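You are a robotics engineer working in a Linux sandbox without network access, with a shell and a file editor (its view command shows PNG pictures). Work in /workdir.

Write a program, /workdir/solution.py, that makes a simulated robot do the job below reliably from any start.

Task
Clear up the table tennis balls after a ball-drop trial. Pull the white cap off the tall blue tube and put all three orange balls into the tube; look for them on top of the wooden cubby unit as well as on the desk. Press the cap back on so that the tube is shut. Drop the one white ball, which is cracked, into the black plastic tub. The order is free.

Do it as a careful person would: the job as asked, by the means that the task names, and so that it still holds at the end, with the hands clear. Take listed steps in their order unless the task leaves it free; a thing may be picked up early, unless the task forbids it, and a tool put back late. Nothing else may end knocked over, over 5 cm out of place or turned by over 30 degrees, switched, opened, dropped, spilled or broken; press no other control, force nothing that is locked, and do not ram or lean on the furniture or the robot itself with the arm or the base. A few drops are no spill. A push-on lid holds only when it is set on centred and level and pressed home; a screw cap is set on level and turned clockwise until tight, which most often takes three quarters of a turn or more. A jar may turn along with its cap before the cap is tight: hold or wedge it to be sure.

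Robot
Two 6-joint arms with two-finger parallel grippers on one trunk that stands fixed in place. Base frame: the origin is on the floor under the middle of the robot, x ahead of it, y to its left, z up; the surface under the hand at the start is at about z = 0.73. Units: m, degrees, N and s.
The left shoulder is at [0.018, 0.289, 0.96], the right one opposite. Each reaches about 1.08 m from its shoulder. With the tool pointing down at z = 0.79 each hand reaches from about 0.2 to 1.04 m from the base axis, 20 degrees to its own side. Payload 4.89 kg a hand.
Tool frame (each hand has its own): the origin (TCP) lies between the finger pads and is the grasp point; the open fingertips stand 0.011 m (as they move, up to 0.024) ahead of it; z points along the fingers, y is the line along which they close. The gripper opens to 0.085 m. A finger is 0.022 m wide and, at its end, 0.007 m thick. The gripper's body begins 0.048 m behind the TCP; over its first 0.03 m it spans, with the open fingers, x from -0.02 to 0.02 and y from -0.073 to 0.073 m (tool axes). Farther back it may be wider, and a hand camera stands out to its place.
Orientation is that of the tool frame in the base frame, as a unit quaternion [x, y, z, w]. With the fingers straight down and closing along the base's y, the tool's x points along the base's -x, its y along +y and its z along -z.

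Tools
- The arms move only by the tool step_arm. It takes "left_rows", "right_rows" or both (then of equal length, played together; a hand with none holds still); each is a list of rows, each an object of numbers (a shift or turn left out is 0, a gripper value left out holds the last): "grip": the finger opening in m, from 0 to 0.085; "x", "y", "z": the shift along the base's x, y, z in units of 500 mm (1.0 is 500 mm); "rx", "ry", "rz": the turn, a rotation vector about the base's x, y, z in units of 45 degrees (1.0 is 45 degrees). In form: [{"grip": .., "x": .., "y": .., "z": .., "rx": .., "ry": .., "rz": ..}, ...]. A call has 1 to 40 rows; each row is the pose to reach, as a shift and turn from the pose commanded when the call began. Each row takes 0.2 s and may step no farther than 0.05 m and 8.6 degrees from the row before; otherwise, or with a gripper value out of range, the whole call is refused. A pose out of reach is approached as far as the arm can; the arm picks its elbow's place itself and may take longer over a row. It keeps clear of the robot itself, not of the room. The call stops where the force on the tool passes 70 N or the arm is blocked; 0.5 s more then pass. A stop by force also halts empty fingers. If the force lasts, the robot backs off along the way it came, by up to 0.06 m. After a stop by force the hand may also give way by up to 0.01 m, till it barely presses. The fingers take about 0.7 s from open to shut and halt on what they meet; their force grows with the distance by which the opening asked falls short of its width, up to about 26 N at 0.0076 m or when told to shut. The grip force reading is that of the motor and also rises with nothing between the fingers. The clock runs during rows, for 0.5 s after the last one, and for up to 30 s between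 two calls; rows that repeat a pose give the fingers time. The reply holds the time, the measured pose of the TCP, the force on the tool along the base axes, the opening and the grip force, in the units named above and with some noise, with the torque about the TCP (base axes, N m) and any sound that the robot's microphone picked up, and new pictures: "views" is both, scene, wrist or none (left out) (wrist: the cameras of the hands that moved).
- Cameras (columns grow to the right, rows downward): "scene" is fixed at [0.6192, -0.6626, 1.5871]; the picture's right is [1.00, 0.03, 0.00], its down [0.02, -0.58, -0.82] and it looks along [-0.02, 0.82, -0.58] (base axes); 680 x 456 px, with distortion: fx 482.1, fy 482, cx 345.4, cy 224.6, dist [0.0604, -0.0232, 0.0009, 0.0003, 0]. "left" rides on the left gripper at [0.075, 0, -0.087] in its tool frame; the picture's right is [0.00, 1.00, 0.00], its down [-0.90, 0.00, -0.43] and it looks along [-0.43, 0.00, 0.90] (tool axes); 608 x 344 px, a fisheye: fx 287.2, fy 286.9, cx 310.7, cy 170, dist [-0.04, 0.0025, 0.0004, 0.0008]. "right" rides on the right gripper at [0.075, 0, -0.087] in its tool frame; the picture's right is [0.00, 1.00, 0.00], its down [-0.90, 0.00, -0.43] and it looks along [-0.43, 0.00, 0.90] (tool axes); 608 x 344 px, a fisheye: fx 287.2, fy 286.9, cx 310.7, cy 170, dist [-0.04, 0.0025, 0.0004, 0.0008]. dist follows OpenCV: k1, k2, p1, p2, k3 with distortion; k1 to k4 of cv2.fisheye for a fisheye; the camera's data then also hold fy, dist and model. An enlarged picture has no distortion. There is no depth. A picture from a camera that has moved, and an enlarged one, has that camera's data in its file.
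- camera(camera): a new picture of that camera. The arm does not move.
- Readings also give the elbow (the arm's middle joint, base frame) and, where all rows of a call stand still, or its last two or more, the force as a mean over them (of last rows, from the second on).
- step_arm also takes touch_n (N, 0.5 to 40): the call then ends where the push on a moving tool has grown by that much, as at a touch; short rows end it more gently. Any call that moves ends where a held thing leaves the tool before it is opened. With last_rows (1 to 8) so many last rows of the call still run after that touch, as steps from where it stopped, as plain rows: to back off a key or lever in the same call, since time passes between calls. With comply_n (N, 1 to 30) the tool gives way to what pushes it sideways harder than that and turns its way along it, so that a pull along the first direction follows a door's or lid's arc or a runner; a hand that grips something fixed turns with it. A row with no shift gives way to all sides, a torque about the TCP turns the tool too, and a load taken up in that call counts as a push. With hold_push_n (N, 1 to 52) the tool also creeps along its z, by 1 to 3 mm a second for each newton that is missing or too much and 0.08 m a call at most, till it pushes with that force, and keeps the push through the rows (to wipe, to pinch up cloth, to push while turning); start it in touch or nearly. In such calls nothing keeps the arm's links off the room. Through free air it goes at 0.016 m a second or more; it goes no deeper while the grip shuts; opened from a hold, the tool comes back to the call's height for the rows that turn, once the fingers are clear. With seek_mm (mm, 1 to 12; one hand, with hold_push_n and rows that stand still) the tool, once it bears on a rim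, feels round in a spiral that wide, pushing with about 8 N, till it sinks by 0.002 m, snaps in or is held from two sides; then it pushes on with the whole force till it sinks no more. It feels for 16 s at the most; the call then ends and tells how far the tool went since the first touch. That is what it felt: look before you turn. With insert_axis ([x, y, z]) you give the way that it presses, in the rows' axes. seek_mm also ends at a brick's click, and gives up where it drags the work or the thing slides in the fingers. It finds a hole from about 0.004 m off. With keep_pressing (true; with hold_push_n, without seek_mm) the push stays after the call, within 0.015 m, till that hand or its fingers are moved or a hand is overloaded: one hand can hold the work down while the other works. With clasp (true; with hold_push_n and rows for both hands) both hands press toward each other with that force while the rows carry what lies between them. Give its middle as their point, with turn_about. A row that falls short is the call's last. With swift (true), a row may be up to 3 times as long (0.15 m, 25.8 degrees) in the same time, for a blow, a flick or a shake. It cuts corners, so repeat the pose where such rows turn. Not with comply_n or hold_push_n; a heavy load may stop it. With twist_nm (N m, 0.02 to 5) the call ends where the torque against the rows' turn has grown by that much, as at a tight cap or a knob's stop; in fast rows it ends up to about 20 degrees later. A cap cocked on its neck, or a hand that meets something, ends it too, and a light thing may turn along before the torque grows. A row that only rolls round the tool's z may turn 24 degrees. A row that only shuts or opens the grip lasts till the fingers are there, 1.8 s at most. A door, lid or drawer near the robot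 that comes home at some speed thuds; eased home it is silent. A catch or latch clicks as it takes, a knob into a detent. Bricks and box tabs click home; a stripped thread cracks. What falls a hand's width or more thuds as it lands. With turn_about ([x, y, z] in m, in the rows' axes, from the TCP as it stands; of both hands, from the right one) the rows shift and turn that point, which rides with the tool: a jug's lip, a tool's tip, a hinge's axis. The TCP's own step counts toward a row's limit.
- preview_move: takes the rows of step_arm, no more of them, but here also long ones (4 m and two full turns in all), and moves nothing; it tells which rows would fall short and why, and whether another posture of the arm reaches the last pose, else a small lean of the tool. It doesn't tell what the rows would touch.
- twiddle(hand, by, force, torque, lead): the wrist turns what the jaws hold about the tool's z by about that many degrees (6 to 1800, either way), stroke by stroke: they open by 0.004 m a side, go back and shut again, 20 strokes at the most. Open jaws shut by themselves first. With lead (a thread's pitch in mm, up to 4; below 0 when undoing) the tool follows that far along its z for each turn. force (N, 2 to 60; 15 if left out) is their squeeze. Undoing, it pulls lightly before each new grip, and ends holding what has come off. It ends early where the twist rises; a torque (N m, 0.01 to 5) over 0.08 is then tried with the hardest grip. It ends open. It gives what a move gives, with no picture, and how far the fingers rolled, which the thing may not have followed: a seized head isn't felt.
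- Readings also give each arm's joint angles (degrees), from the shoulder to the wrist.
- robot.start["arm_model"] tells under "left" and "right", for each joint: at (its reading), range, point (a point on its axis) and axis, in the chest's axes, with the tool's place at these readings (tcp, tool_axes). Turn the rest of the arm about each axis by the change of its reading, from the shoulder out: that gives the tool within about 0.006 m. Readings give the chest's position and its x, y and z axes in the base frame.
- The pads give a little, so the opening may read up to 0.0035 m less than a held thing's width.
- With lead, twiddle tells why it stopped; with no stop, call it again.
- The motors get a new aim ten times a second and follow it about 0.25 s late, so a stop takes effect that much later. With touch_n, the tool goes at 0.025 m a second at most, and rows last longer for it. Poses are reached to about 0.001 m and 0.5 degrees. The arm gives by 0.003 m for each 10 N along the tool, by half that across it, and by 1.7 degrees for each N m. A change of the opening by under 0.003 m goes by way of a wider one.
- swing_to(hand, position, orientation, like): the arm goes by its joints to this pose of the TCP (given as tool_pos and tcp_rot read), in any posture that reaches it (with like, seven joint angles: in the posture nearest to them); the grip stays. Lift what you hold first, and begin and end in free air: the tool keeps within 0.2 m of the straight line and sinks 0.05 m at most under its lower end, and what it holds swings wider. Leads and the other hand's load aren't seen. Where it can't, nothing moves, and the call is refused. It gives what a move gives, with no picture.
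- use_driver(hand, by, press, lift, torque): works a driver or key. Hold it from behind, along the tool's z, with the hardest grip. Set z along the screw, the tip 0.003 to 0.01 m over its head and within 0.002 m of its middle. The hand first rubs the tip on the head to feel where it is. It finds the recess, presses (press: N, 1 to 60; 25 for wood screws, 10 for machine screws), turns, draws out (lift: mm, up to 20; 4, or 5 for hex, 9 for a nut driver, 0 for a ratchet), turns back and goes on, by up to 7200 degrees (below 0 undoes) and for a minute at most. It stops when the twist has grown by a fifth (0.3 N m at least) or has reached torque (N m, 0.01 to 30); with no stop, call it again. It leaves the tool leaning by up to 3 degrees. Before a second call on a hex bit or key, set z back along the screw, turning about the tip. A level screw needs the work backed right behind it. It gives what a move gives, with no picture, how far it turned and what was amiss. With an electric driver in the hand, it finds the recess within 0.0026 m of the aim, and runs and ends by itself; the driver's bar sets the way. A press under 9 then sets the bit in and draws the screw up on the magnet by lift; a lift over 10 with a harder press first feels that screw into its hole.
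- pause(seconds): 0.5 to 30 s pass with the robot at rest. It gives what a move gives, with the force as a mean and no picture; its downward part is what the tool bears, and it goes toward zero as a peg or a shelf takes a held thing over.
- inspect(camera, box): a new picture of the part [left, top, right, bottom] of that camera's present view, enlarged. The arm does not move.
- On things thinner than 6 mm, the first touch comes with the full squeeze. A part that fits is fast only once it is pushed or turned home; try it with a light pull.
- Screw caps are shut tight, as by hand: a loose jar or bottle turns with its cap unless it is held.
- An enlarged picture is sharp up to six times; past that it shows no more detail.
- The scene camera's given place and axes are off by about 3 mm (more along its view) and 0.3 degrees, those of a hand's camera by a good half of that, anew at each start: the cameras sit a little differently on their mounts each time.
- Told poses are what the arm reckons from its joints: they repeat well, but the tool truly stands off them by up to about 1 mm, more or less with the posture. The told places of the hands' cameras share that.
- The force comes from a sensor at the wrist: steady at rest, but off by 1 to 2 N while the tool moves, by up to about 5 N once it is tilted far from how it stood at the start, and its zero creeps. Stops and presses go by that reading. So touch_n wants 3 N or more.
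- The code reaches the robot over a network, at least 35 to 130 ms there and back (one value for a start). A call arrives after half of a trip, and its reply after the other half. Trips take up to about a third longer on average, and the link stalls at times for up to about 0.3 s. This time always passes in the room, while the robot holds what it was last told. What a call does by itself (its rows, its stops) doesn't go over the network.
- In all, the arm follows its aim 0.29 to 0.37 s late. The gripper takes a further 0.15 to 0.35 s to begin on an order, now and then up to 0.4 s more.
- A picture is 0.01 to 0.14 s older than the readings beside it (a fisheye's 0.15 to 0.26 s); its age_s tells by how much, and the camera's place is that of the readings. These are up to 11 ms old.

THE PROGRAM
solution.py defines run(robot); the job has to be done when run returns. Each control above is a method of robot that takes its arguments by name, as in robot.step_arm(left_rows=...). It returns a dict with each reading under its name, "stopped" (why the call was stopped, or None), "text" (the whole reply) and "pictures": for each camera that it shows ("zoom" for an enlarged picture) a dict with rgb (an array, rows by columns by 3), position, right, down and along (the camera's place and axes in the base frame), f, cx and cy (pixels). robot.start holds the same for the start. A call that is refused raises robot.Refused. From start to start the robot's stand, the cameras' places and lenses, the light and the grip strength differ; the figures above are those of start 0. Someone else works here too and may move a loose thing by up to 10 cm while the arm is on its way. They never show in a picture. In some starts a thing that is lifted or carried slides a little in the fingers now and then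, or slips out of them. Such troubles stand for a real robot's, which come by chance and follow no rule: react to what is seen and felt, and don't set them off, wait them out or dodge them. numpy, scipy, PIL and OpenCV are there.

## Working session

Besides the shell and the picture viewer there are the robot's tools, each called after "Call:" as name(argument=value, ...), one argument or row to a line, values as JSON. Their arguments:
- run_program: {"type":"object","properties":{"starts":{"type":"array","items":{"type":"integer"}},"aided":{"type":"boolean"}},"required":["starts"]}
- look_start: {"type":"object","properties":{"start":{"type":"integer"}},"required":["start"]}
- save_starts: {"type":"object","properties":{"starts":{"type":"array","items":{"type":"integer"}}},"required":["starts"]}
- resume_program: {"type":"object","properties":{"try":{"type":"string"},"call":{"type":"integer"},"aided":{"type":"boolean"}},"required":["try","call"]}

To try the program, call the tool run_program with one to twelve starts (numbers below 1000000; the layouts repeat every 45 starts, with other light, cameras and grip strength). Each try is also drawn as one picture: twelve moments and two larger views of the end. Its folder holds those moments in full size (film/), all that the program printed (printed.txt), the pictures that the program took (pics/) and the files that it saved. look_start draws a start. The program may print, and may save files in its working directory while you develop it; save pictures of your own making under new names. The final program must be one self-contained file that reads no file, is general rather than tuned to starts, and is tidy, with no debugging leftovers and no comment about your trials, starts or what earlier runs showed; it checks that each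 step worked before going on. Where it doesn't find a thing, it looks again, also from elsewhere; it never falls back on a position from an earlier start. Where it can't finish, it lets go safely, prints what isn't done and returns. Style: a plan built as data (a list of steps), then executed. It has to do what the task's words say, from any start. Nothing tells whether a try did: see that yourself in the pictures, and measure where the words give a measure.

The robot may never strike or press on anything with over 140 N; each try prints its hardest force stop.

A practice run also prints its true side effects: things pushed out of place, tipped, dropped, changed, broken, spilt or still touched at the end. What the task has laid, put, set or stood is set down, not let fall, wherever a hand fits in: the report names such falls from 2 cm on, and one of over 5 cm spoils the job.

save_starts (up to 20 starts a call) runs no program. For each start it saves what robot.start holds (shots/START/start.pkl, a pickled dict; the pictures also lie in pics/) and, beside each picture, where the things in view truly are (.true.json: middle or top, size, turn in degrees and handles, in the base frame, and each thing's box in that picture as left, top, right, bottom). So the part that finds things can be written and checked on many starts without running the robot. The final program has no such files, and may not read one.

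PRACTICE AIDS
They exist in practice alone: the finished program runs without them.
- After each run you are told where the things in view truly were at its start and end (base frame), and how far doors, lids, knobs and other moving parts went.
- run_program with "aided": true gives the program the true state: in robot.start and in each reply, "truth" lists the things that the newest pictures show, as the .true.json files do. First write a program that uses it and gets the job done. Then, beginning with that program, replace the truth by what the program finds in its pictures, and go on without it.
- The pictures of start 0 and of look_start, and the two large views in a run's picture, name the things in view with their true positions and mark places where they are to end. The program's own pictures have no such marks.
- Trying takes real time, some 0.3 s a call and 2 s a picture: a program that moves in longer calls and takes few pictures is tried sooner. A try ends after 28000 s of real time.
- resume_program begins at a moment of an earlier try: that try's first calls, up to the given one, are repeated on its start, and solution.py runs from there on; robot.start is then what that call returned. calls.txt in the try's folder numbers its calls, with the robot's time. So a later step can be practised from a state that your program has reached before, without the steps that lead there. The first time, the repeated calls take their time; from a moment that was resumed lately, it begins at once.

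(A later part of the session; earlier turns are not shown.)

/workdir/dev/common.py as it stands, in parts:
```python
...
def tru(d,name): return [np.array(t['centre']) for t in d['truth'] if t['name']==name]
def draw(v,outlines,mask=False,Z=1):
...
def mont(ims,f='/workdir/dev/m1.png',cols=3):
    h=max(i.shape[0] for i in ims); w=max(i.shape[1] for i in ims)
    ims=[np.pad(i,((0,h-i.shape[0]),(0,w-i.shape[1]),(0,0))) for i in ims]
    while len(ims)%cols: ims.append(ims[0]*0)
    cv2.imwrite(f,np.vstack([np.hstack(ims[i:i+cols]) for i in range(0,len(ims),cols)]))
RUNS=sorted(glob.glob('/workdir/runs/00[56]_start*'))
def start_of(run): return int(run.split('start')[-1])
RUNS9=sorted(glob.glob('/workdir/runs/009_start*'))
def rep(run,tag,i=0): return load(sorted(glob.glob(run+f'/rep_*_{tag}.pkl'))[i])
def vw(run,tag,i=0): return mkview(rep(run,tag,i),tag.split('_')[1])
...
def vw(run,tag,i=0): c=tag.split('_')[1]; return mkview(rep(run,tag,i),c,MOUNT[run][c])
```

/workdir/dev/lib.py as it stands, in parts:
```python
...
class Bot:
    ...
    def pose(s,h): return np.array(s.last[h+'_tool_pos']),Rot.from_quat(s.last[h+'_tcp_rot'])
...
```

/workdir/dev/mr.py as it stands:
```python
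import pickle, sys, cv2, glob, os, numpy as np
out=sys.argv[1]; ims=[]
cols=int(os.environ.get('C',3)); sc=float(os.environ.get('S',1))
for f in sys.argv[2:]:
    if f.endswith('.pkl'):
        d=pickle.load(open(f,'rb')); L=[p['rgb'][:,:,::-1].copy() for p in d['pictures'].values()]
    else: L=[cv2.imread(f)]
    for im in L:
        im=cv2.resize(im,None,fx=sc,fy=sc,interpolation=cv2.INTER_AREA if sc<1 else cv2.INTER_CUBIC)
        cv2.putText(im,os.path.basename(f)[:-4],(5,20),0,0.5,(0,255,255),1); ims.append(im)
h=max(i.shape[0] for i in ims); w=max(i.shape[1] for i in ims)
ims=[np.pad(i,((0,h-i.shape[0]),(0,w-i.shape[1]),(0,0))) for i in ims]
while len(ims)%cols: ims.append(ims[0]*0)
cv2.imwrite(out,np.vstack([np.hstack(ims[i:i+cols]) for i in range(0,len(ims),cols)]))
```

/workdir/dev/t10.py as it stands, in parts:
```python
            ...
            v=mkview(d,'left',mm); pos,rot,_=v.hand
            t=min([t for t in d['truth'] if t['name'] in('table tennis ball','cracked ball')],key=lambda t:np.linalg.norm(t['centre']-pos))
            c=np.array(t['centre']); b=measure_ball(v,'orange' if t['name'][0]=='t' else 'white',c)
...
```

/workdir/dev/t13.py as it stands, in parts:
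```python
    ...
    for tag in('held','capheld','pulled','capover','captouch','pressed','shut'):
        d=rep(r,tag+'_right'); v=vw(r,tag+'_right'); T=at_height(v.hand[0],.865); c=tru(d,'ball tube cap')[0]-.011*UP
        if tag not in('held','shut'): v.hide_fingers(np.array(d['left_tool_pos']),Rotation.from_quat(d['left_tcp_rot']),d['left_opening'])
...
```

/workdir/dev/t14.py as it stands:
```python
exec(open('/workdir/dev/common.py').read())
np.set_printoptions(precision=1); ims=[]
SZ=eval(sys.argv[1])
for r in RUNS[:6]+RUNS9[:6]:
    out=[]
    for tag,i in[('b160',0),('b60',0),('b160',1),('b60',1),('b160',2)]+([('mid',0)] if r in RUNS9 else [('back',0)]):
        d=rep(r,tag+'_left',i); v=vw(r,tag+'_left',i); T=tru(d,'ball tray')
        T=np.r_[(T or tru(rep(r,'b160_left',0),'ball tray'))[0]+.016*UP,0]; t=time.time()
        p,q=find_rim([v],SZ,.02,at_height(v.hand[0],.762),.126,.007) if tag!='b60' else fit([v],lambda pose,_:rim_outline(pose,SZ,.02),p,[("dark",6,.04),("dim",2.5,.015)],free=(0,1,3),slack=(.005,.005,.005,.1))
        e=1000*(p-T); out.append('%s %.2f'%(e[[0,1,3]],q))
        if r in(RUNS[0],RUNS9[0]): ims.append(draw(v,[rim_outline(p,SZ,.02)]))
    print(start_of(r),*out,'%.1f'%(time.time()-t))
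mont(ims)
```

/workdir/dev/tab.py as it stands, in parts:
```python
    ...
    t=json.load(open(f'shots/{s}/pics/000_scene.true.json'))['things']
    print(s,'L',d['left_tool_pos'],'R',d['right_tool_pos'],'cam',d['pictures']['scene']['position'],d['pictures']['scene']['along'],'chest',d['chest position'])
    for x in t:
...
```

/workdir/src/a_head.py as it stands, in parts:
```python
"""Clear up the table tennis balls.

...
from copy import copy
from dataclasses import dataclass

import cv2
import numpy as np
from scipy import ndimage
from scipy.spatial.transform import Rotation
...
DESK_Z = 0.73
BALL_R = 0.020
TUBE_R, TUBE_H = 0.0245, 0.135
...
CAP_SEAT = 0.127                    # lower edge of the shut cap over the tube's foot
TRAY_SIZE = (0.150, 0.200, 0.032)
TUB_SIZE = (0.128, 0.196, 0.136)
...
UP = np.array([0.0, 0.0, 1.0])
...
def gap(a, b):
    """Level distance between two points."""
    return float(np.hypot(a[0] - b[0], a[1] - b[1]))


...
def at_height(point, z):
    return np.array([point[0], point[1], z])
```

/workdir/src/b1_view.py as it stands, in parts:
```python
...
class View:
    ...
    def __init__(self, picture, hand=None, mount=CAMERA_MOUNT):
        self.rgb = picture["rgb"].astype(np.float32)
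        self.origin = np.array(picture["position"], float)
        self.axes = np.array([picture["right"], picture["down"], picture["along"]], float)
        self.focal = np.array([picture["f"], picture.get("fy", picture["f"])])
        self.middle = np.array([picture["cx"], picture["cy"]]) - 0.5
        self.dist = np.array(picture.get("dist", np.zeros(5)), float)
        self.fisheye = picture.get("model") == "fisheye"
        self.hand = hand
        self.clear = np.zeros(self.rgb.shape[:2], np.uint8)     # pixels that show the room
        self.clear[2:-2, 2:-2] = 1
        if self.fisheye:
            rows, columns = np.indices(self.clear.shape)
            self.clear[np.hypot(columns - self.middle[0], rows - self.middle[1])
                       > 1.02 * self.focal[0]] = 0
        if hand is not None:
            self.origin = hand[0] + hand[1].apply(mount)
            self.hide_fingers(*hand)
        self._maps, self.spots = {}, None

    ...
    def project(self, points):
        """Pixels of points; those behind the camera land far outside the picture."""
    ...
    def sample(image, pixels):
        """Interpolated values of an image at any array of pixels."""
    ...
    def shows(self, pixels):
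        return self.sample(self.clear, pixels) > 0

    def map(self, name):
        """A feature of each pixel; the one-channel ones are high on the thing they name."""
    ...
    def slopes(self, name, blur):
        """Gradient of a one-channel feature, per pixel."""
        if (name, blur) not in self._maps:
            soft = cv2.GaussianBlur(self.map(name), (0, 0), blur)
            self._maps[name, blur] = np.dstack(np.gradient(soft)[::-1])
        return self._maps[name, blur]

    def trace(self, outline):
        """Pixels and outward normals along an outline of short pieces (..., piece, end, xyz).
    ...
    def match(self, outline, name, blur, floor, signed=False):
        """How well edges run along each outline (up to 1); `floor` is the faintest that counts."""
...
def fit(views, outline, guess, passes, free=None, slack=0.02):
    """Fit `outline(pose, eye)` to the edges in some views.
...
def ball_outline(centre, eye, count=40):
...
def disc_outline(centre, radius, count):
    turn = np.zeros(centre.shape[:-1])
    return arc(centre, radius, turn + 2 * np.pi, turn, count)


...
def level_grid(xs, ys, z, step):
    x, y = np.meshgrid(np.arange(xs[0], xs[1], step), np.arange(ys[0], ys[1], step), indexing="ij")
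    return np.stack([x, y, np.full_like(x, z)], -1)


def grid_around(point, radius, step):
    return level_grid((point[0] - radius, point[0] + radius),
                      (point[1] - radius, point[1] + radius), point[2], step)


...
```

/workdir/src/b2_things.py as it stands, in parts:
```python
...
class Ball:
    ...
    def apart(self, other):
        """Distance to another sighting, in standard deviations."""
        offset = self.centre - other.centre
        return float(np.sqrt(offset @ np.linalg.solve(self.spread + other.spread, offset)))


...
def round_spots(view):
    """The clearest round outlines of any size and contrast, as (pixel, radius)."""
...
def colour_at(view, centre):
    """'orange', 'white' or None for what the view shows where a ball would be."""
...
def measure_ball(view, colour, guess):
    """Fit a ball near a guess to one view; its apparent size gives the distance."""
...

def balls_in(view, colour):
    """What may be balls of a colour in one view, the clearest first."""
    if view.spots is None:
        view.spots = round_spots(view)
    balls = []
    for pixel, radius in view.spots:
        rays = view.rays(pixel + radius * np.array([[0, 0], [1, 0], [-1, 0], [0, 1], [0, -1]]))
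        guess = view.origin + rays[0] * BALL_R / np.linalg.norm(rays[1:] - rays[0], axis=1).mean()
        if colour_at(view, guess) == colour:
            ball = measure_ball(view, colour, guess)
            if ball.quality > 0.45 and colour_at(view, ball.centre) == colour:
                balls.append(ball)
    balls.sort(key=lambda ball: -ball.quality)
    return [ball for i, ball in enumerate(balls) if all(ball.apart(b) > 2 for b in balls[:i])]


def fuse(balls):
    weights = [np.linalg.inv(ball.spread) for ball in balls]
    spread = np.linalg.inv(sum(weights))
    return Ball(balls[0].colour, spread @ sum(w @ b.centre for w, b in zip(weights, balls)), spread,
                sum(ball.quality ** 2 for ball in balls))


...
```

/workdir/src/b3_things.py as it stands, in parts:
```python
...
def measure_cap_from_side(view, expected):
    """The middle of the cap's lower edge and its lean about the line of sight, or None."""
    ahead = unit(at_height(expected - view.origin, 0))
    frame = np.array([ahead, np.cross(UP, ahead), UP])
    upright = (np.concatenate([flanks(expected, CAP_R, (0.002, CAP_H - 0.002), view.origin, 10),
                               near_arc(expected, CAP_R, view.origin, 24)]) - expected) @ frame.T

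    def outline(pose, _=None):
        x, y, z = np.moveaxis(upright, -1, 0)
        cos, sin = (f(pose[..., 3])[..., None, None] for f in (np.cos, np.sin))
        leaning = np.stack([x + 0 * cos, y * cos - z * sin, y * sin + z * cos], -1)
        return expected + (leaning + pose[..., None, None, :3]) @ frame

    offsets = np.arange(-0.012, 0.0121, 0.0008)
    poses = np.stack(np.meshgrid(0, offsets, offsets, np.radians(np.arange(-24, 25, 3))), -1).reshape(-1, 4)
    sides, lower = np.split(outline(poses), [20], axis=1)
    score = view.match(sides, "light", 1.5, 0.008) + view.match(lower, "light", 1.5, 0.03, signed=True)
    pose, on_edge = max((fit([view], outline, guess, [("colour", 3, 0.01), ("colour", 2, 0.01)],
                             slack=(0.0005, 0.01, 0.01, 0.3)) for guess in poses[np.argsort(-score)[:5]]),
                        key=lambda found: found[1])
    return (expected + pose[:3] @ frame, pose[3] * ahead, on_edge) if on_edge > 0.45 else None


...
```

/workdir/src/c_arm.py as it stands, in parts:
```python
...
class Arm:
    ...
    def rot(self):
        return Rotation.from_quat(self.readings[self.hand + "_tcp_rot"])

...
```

View /workdir/dev/m1.png

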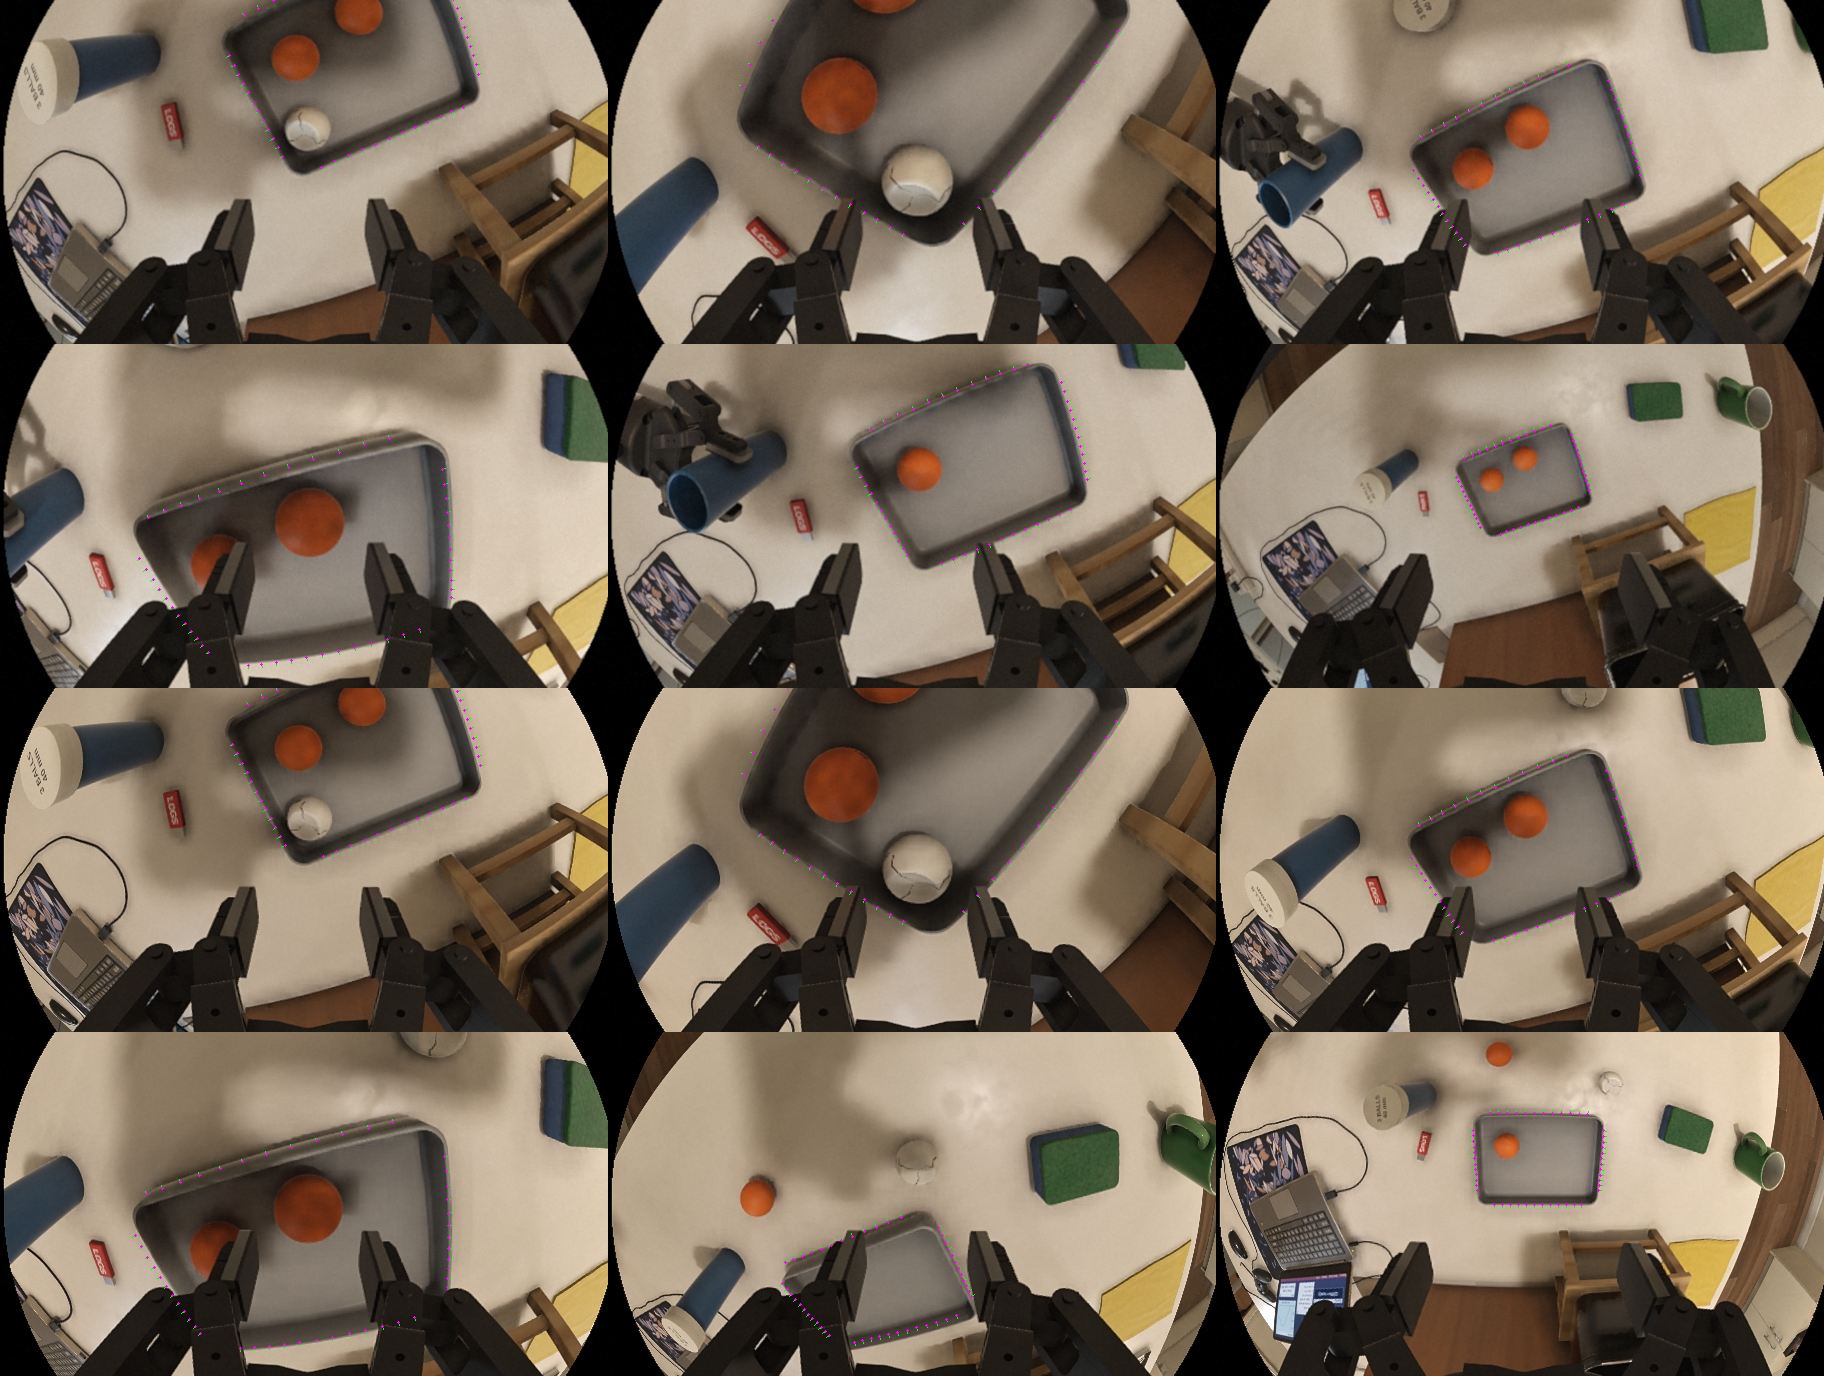

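```bash
cd /workdir && python3 dev/t14.py "(.144,.194)"; r=runs/006_start4; python3 dev/mr.py dev/m1.png runs/006_start{4,6,8}/rep_*_peek_left.pkl runs/006_start4/rep_*_overtube_left.pkl
```

```text
3 [ 0.4 -0.6  1.5] 0.86 [ 0.3 -2.1 -4.5] 0.80 [2.2 0.1 6.1] 0.92 [0.7 0.  5.5] 0.72 [ 0.6  1.  -5.9] 0.74 [-0.5  1.2  3.1] 0.93 0.2
10 [ 0.3 -0.6 -0.4] 0.94 [-0.4 -0.9 -7.4] 0.72 [-0.  -0.4  6.8] 1.00 [-1.1 -0.8  8.8] 1.00 [-0.4 -0.4  0.2] 0.85 [-3.8  0.1  3.3] 0.98 0.2
2 [ 0.2 -0.5  0.4] 0.92 [-0.2 -1.4 -4.8] 0.69 [ 1.8  0.5 10.3] 0.86 [-1.9 -0.6  7.5] 1.00 [-0.4 -0.  12.2] 0.80 [-3.1 -0.6  5.4] 0.87 0.2
4 [ 0.6 -0.4 -0.9] 0.94 [ 0.9 -1.4 -0.8] 0.76 [ 0.8 -0.9  0.3] 1.00 [-0.1 -0.6  1.2] 1.00 [ 0.4 -0.8 -4.8] 0.92 [-0.2 -0.5 -5.7] 0.98 0.2
5 [-0.9  0.7 -1.6] 0.98 [-1.   0.1 -4.2] 0.88 [0.2 0.6 9. ] 1.00 [-1.  -1.3  3.5] 1.00 [ 0.2  0.4 10.4] 1.00 [-2.9  0.2  1.3] 1.00 0.2
6 [ 1.6 -0.6 11. ] 0.86 [ 1.4 -2.1 -1.3] 0.83 [ 1.3 -1.6  8. ] 1.00 [ 0.1 -0.7  8. ] 0.97 [ 0.6 -1.3 -0.2] 1.00 [ 0.3 -0.   6.7] 0.97 0.2
11 [ 1.  -0.4  0.6] 0.92 [ 0.5 -1.9 -1.2] 0.83 [-0.  -0.6  0.5] 0.87 [-0.2 -0.5  1.8] 0.90 [1.2 5.  2.2] 0.94 [ 0.9 -0.4 -4. ] 0.92 0.2
12 [ 0.1 -0.   5.7] 0.97 [ 0.3 -0.9  2.8] 0.76 [0.3 0.1 4.3] 0.97 [-0.3 -0.3  5.2] 1.00 [0.5 0.4 2. ] 0.93 [ 0.1  0.4 -3.4] 0.89 0.2
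13 [-0.6 -0.   4.7] 0.97 [ -1.3  -0.3 -16.2] 0.75 [-1.1  0.1  3.2] 1.00 [-1.  -0.   5.1] 1.00 [-1.5  6.  -4.5] 0.95 [-1.7  0.4  0.5] 1.00 0.2
14 [ 1.  -0.6 -1. ] 0.86 [ 0.6 -1.8  0. ] 0.78 [ 0.8 -0.5  1.5] 0.89 [-0.  -0.3  3.2] 0.74 [2.6 5.3 0. ] 0.84 [-4.7 -0.9 -0.5] 0.73 0.2
15 [0.7 0.1 1.1] 0.97 [ -0.3  -0.7 -13.3] 0.78 [ 0.5 -0.2  0.4] 0.99 [-0.  -0.4  2.4] 1.00 [ 0.4  5.8 -3.8] 0.97 [0.4 0.6 8.3] 0.87 0.2
16 [ 1.1 -0.2  3.3] 0.94 [ 0.7 -1.2  3.6] 0.71 [ 0.3 -0.5  2.7] 1.00 [-0.2 -0.3  2. ] 1.00 [ -14.1  225.2 1405. ] 0.34 [ 1.6 -0.1 -1.7] 0.89 0.2
```

View /workdir/dev/m1.png

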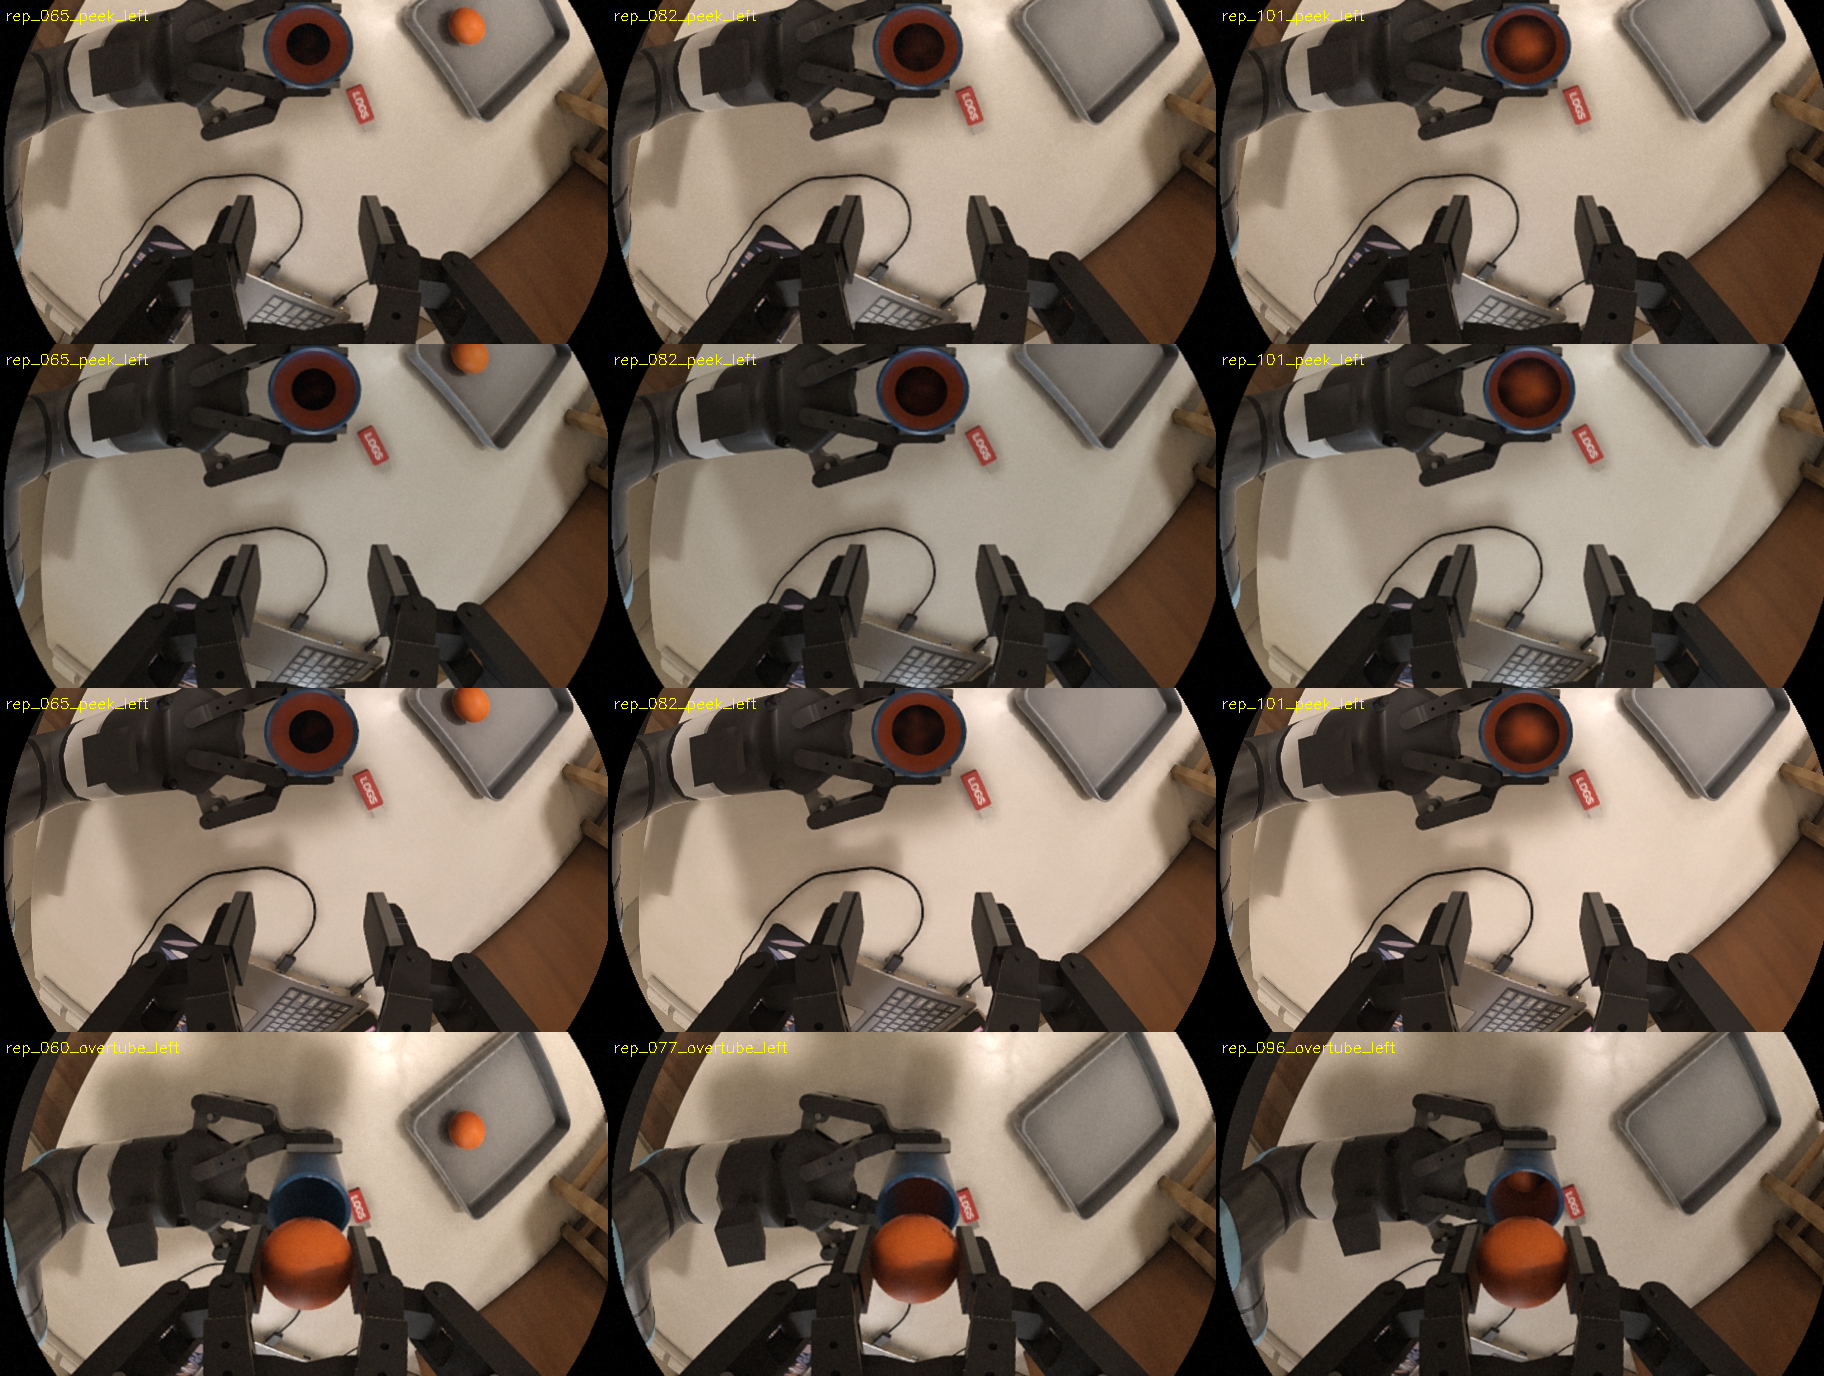

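```bash
cd /workdir && python3 - <<'EOF'
s=open('src/a_head.py').read()
s=s.replace("TRAY_SIZE = (0.150, 0.200, 0.032)","TRAY_SIZE = (0.144, 0.194, 0.032)   # inside its rim")
s=s.replace("from dataclasses import dataclass\n","from dataclasses import dataclass\nfrom functools import partial\nfrom itertools import product\nfrom typing import Callable\n")
open('src/a_head.py','w').write(s)

s=open('src/b1_view.py').read()
s=s.replace("self._maps, self.spots = {}, None","self._maps, self.balls = {}, None")
open('src/b1_view.py','w').write(s)

s=open('src/b2_things.py').read()
a=s.index('def balls_in'); b=s.index('def fuse')
s=s[:a]+'''def balls_in(view, colour):
    """What may be balls of a colour in one view, the clearest first."""
    if view.balls is None:
        balls = []
        for pixel, radius in round_spots(view):
            rays = view.rays(pixel + radius * np.array([[0, 0], [1, 0], [-1, 0], [0, 1], [0, -1]]))
            width = max(np.linalg.norm(rays[1:] - rays[0], axis=1).mean(), 1e-3)
            guess = view.origin + rays[0] * BALL_R / width
            seen = colour_at(view, guess)
            if seen:
                ball = measure_ball(view, seen, guess)
                if ball.quality > 0.45 and colour_at(view, ball.centre) == seen:
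                    balls.append(ball)
        balls.sort(key=lambda ball: -ball.quality)
        view.balls = [ball for i, ball in enumerate(balls) if all(ball.apart(b) > 2 for b in balls[:i])]
    return [ball for ball in view.balls if ball.colour == colour]


'''+s[b:]
s+='''

def ball_near(view, known, span):
    """A known ball in a new view: at its old height, within `span` of its old place; or None."""
    options = balls_in(view, known.colour)
    if colour_at(view, known.centre) == known.colour:
        options.append(measure_ball(view, known.colour, known.centre))
    leeway = 0.012 + 3 * np.sqrt(known.spread[2, 2])
    options = [ball for ball in options if ball.quality > 0.45 and gap(ball.centre, known.centre) < span
               and abs(ball.centre[2] - known.centre[2]) < leeway + np.sqrt(ball.spread[2, 2])]
    return max(options, key=lambda ball: ball.quality - 4 * gap(ball.centre, known.centre), default=None)


def count_in_tube(view, foot):
    """How many balls a view straight down the tube shows, from the size of the top one."""
    lining = view.trace(disc_outline(foot + (TUBE_H - 0.01) * UP, 0.7 * TUBE_R, 24))[0]
    if np.median(view.sample(view.map("blue"), lining)) > 0:
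        return 0
    scores = []
    for below in range(3):
        centre, on_edge = fit([view], ball_outline, foot + (0.004 + BALL_R * (1 + 2 * below)) * UP,
                              [("dark", 4, 0.03), ("dark", 2, 0.03)], free=(0, 1), slack=0.002)
        scores.append(on_edge + view.match(ball_outline(centre, view.origin), "dark", 0.5, 0.02, signed=True))
    return 1 + int(np.argmax(scores))
'''
open('src/b2_things.py','w').write(s)

s=open('src/b3_things.py').read()
s=s.replace("return (expected + pose[:3] @ frame, pose[3] * ahead, on_edge) if on_edge > 0.45 else None","return (expected + pose[:3] @ frame, pose[3] * ahead) if on_edge > 0.6 else None")
s+='''

def bare_places(view, places, desk):
    """Which places on the desk have nothing on or beside them; `desk` is a place amid bare desk."""
    disc = grid_around(np.zeros(3), 0.075, 0.003).reshape(-1, 3)
    disc = disc[np.linalg.norm(disc, axis=1) < 0.075]
    tone = view.map("tone")
    pixels = view.project(desk + 2 * disc)
    usual = np.median(view.sample(tone, pixels)[view.shows(pixels)], axis=0)
    pixels = view.project(places[:, None] + disc)
    change = view.sample(tone, pixels) - usual
    sharp = np.linalg.norm(view.sample(view.slopes("light", 0.5), pixels), axis=-1) > 0.07
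    odd = sharp | (np.ptp(change, axis=-1) > 0.25) | (change.mean(-1) < -0.8) | ~view.shows(pixels)
    return odd.mean(-1)
'''
open('src/b3_things.py','w').write(s)
EOF
cat > dev/t15.py <<'EOF'
exec(open('/workdir/dev/common.py').read())
ims=[]
for r in RUNS:
    out=[]
    for i in range(3):
        d=rep(r,'peek_left',i); v=vw(r,'peek_left',i); out.append(count_in_tube(v,at_height(d['right_tool_pos'],DESK_Z)))
    e=[]
    for i in range(3):
        d=rep(r,'overtube_left',i); v=vw(r,'overtube_left',i); pos,rot,_=v.hand
        b=measure_ball(v,'orange',pos+rot.apply([0,0,.01])); c=min(tru(d,'table tennis ball'),key=lambda c:np.linalg.norm(c-pos)); e.append('%s %.2f'%((1000*rot.inv().apply(b.centre-c)).round(1),b.quality))
    w=[]
    for tag in('outtub',):
        d=rep(r,tag+'_left'); v=vw(r,tag+'_left'); c=tru(d,'cracked ball')[0]; w=[('%s %.2f'%((1000*(b.centre-c)).round(),b.quality)) for b in balls_in(v,'white') if gap(b.centre,c)<.1]
    print(start_of(r),out,*e,w)
for r in RUNS9:
    d=rep(r,'outtub_left'); v=vw(r,'outtub_left'); c=tru(d,'cracked ball')[0]; print(start_of(r),[('%s %.2f'%((1000*(b.centre-c)).round(),b.quality)) for b in balls_in(v,'white') if gap(b.centre,c)<.1])
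    for tag,i in(('mid',0),('b160',2),('b60',2),('b160',0),('b60',0)):
        d=rep(r,tag+'_left',i); v=vw(r,tag+'_left',i); c=tru(d,'cracked ball')[0]; b=ball_near(v,Ball('white',c+[.02,.03,.003],np.eye(3)*9e-6,1),.13)
        print('    ',tag,None if b is None else '%s %.2f'%((1000*(b.centre-c)).round(),b.quality),end='')
    print()
    v=vw(r,'mid_left'); T=at_height(tru(d,'ball tube')[0],DESK_Z) if tru(d,'ball tube') else np.array([.5,-.1,.73]); P=level_grid((.2,.8),(-.4,.5),DESK_Z,.02).reshape(-1,3); o=bare_places(v,P,T)
    im=draw(v,[])
    for p,k in zip(v.project(P),o): cv2.circle(im,tuple(p.round().astype(int)),2,(0,255,0) if k==0 else (0,255,255) if k<.01 else (0,0,255),-1)
    ims.append(im)
mont(ims)
EOF
python3 dev/t15.py
```

```text
3 [1, 2, 3] [ 0.3  0.  -1.3] 0.85 [ 1.  -0.  -1.6] 0.81 [ 0.6 -0.7 -0.3] 0.75 ['[0. 1. 6.] 0.98']
10 [1, 2, 3] [ 0.6 -0.  -0.4] 0.68 [ 0.8 -0.8 -0.3] 0.65 [0.3 0.2 0.1] 0.62 ['[-0.  2.  5.] 0.98']
2 [1, 2, 3] [ 0.1 -0.1  0.4] 0.75 [ 0.4  0.5 -0.3] 0.69 [-0.3 -0.2 -0.2] 0.64 ['[1. 2. 6.] 0.98']
4 [1, 2, 3] [0.3 0.1 0.1] 0.90 [-0.4  0.8  0.2] 0.81 [ 0.3  0.6 -0.1] 0.81 ['[  91.  -40. -207.] 0.52', '[ 10.  -5. -22.] 0.49', '[  70.  -38. -152.] 0.46', '[  51.  -25. -148.] 0.45']
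5 [1, 2, 3] [0.7 1.2 1.1] 0.86 [0.9 0.6 1.6] 0.84 [0.8 0.6 1.5] 0.86 ['[-0.  3.  5.] 0.99']
6 [1, 2, 3] [ 0.2 -0.4  0.4] 0.84 [0.9 0.4 0.3] 0.81 [ 0.2 -0.2  0. ] 0.80 ['[-1.  1.  8.] 0.98', '[  84.   -6. -177.] 0.59']
7 [1, 2, 3] [ 0.  -0.6  0.5] 0.98 [ 0.5 -0.9  0.5] 0.79 [ 0.3 -0.8  0.5] 0.85 ['[1. 0. 7.] 0.98']
8 [1, 2, 3] [ 0.9  0.2 -0.1] 0.78 [1.  0.6 0.2] 0.65 [ 0.8  0.2 -0.4] 0.72 ['[0. 2. 5.] 0.98']
9 [1, 2, 3] [-0.2 -0.3 -0.2] 0.83 [1.2 0.5 0.2] 0.78 [0.5 0.2 0.3] 0.80 ['[-1.  2.  7.] 0.98']
11 ['[0. 0. 7.] 0.98', '[  75.    3. -153.] 0.57', '[  79.  -12. -188.] 0.53']
     mid [  1.   8. -23.] 0.55     b160 None     b60 [-6. -7. 16.] 0.56     b160 [ 2. -2.  1.] 0.95     b60 [  4.  -9. -11.] 0.56
12 ['[-0. -0.  6.] 0.98']
     mid None     b160 None     b60 None     b160 [ 2. -2.  0.] 0.96     b60 [ 1. -1.  3.] 0.89
13 ['[-0.  1.  5.] 0.98', '[-8.  1. 32.] 0.50']
     mid None     b160 [ -3.  -0. -18.] 0.52     b60 None     b160 [ 2. -2. -2.] 0.93     b60 [  3.  -9. -11.] 0.51
14 ['[ 1. -1.  6.] 0.95']
     mid None     b160 None     b60 None     b160 [ 2. -2.  2.] 0.90     b60 [ 7. -7. -9.] 0.51
15 ['[-1.  1. 10.] 0.98']
     mid None     b160 [ -5.   3. -10.] 0.51     b60 None     b160 [ 1. -1.  4.] 0.86     b60 [ 1. -1.  2.] 0.94
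16 ['[-0.  1.  6.] 0.98']
     mid None     b160 None     b60 None     b160 [ 2. -2.  1.] 0.92     b60 [ 1. -1.  3.] 0.92
17 ['[-1. -0.  4.] 0.95', '[  59.  -11. -169.] 0.53']
     mid None     b160 [ -2.  -1. -21.] 0.53     b60 None     b160 [ 0. -2.  2.] 0.86     b60 [-0. -1.  2.] 0.93
18 ['[-1. -0.  8.] 0.97', '[-7.  1. 30.] 0.53']
     mid None     b160 None     b60 None     b160 [ 1. -2.  0.] 0.92     b60 [ 0. -1.  3.] 0.92
```

View /workdir/dev/m1.png

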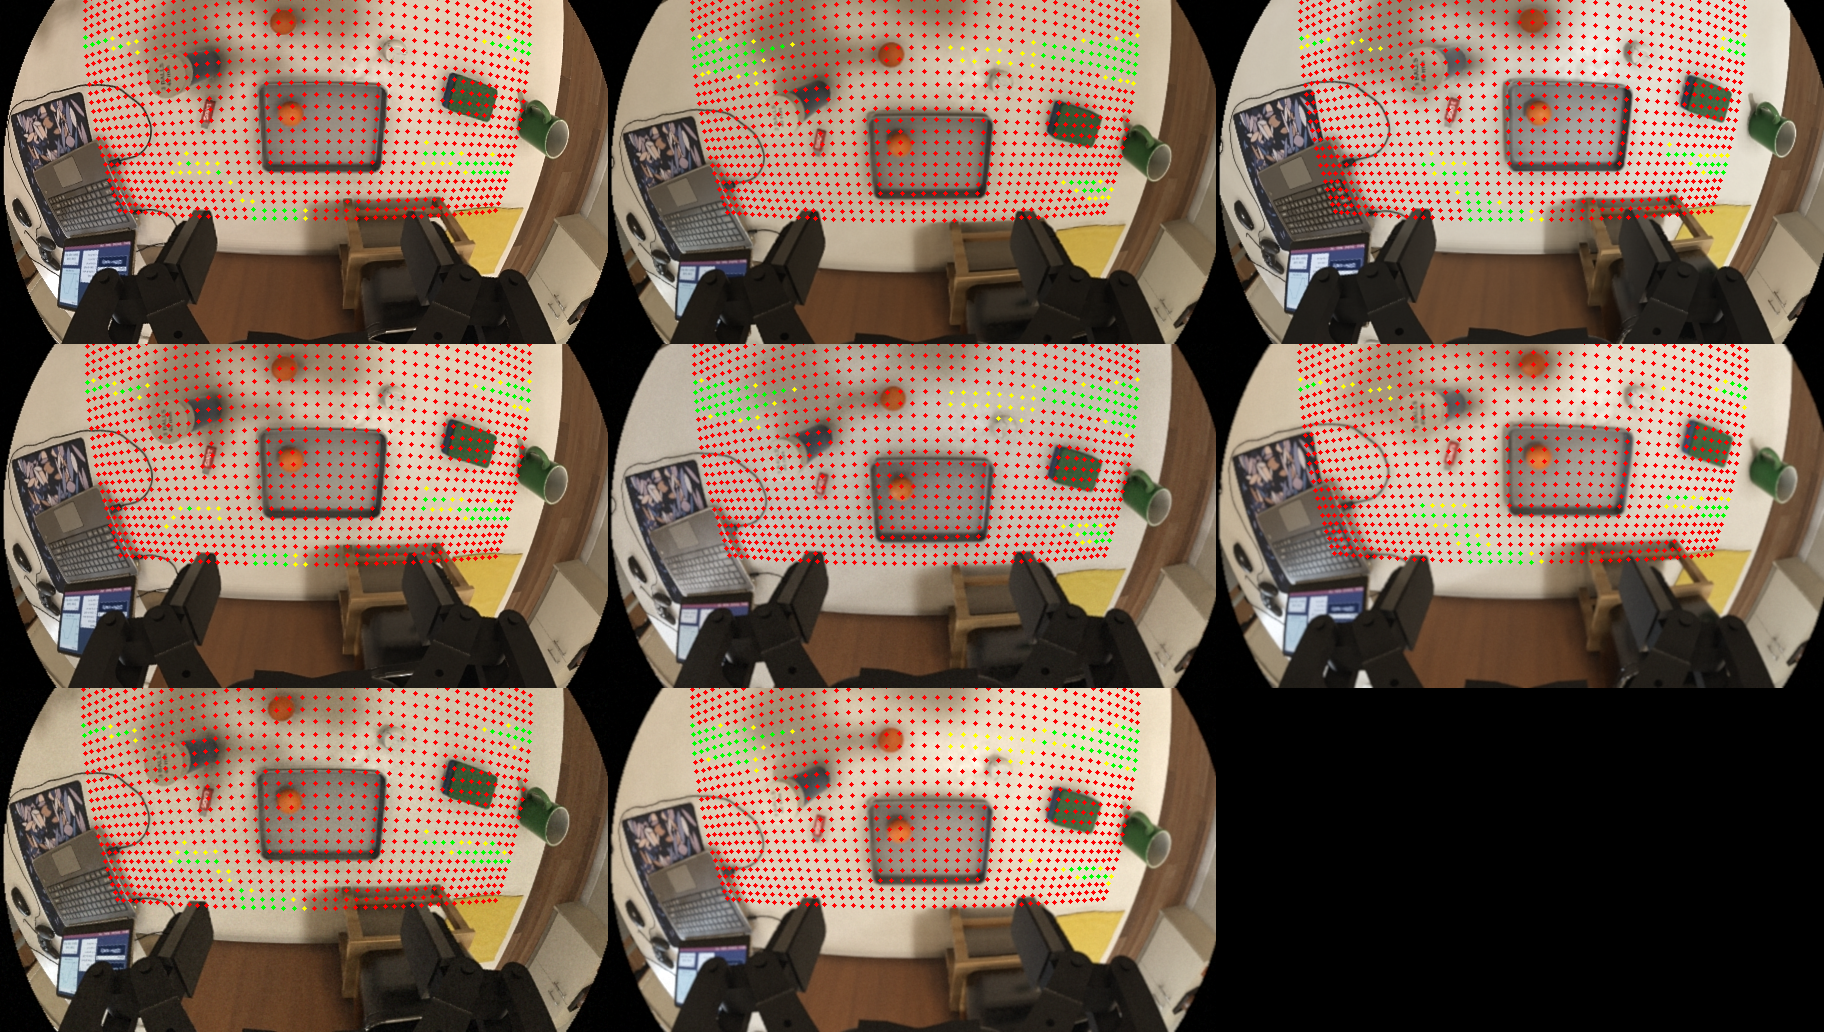

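```bash
cd /workdir && cat > dev/t16.py <<'EOF'
exec(open('/workdir/dev/common.py').read())
ims=[]
for r in RUNS9:
    row=[]
    for tag,i in(('dk0',0),('dk2',0),('mid',0),('b160',2),('b60',2),('b60',0)):
        d=rep(r,tag+'_left',i); v=vw(r,tag+'_left',i); c=tru(d,'cracked ball')[0]+.003*UP
        p,n=v.trace(ball_outline(c,v.origin)); m=p.mean(0); R=int(np.linalg.norm(p-m,axis=1).mean()*1.7)
        im=cv2.getRectSubPix(v.rgb[:,:,::-1].astype(np.uint8),(2*R,2*R),tuple(map(float,m))); ims.append(cv2.resize(im,(200,200),interpolation=cv2.INTER_CUBIC))
        g=grid_around(c,.003,.0005)
        row.append('%.2f/%.2f'%(v.match(ball_outline(g,v.origin),'light',.5,.004).max(),v.match(ball_outline(g,v.origin),'light',1,.002).max()))
    print(start_of(r),*row)
mont(ims,cols=6)
EOF
python3 dev/t16.py
```

```text
11 0.75/0.73 0.68/0.62 0.67/0.66 0.63/0.58 0.85/0.86 0.97/0.97
12 0.75/0.77 0.46/0.39 0.60/0.53 0.49/0.47 0.88/0.87 0.97/0.98
13 0.70/0.70 0.60/0.56 0.45/0.48 0.59/0.54 0.83/0.81 0.96/0.96
14 0.73/0.70 0.59/0.50 0.47/0.53 0.70/0.69 0.85/0.84 0.97/0.97
15 0.60/0.58 0.50/0.50 0.51/0.46 0.57/0.54 0.86/0.84 0.96/0.97
16 0.52/0.51 0.59/0.51 0.54/0.54 0.53/0.49 0.86/0.85 0.97/0.97
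17 0.72/0.73 0.64/0.58 0.54/0.53 0.65/0.66 0.81/0.82 0.95/0.97
18 0.56/0.61 0.51/0.46 0.58/0.61 0.56/0.53 0.88/0.87 0.98/0.98
```

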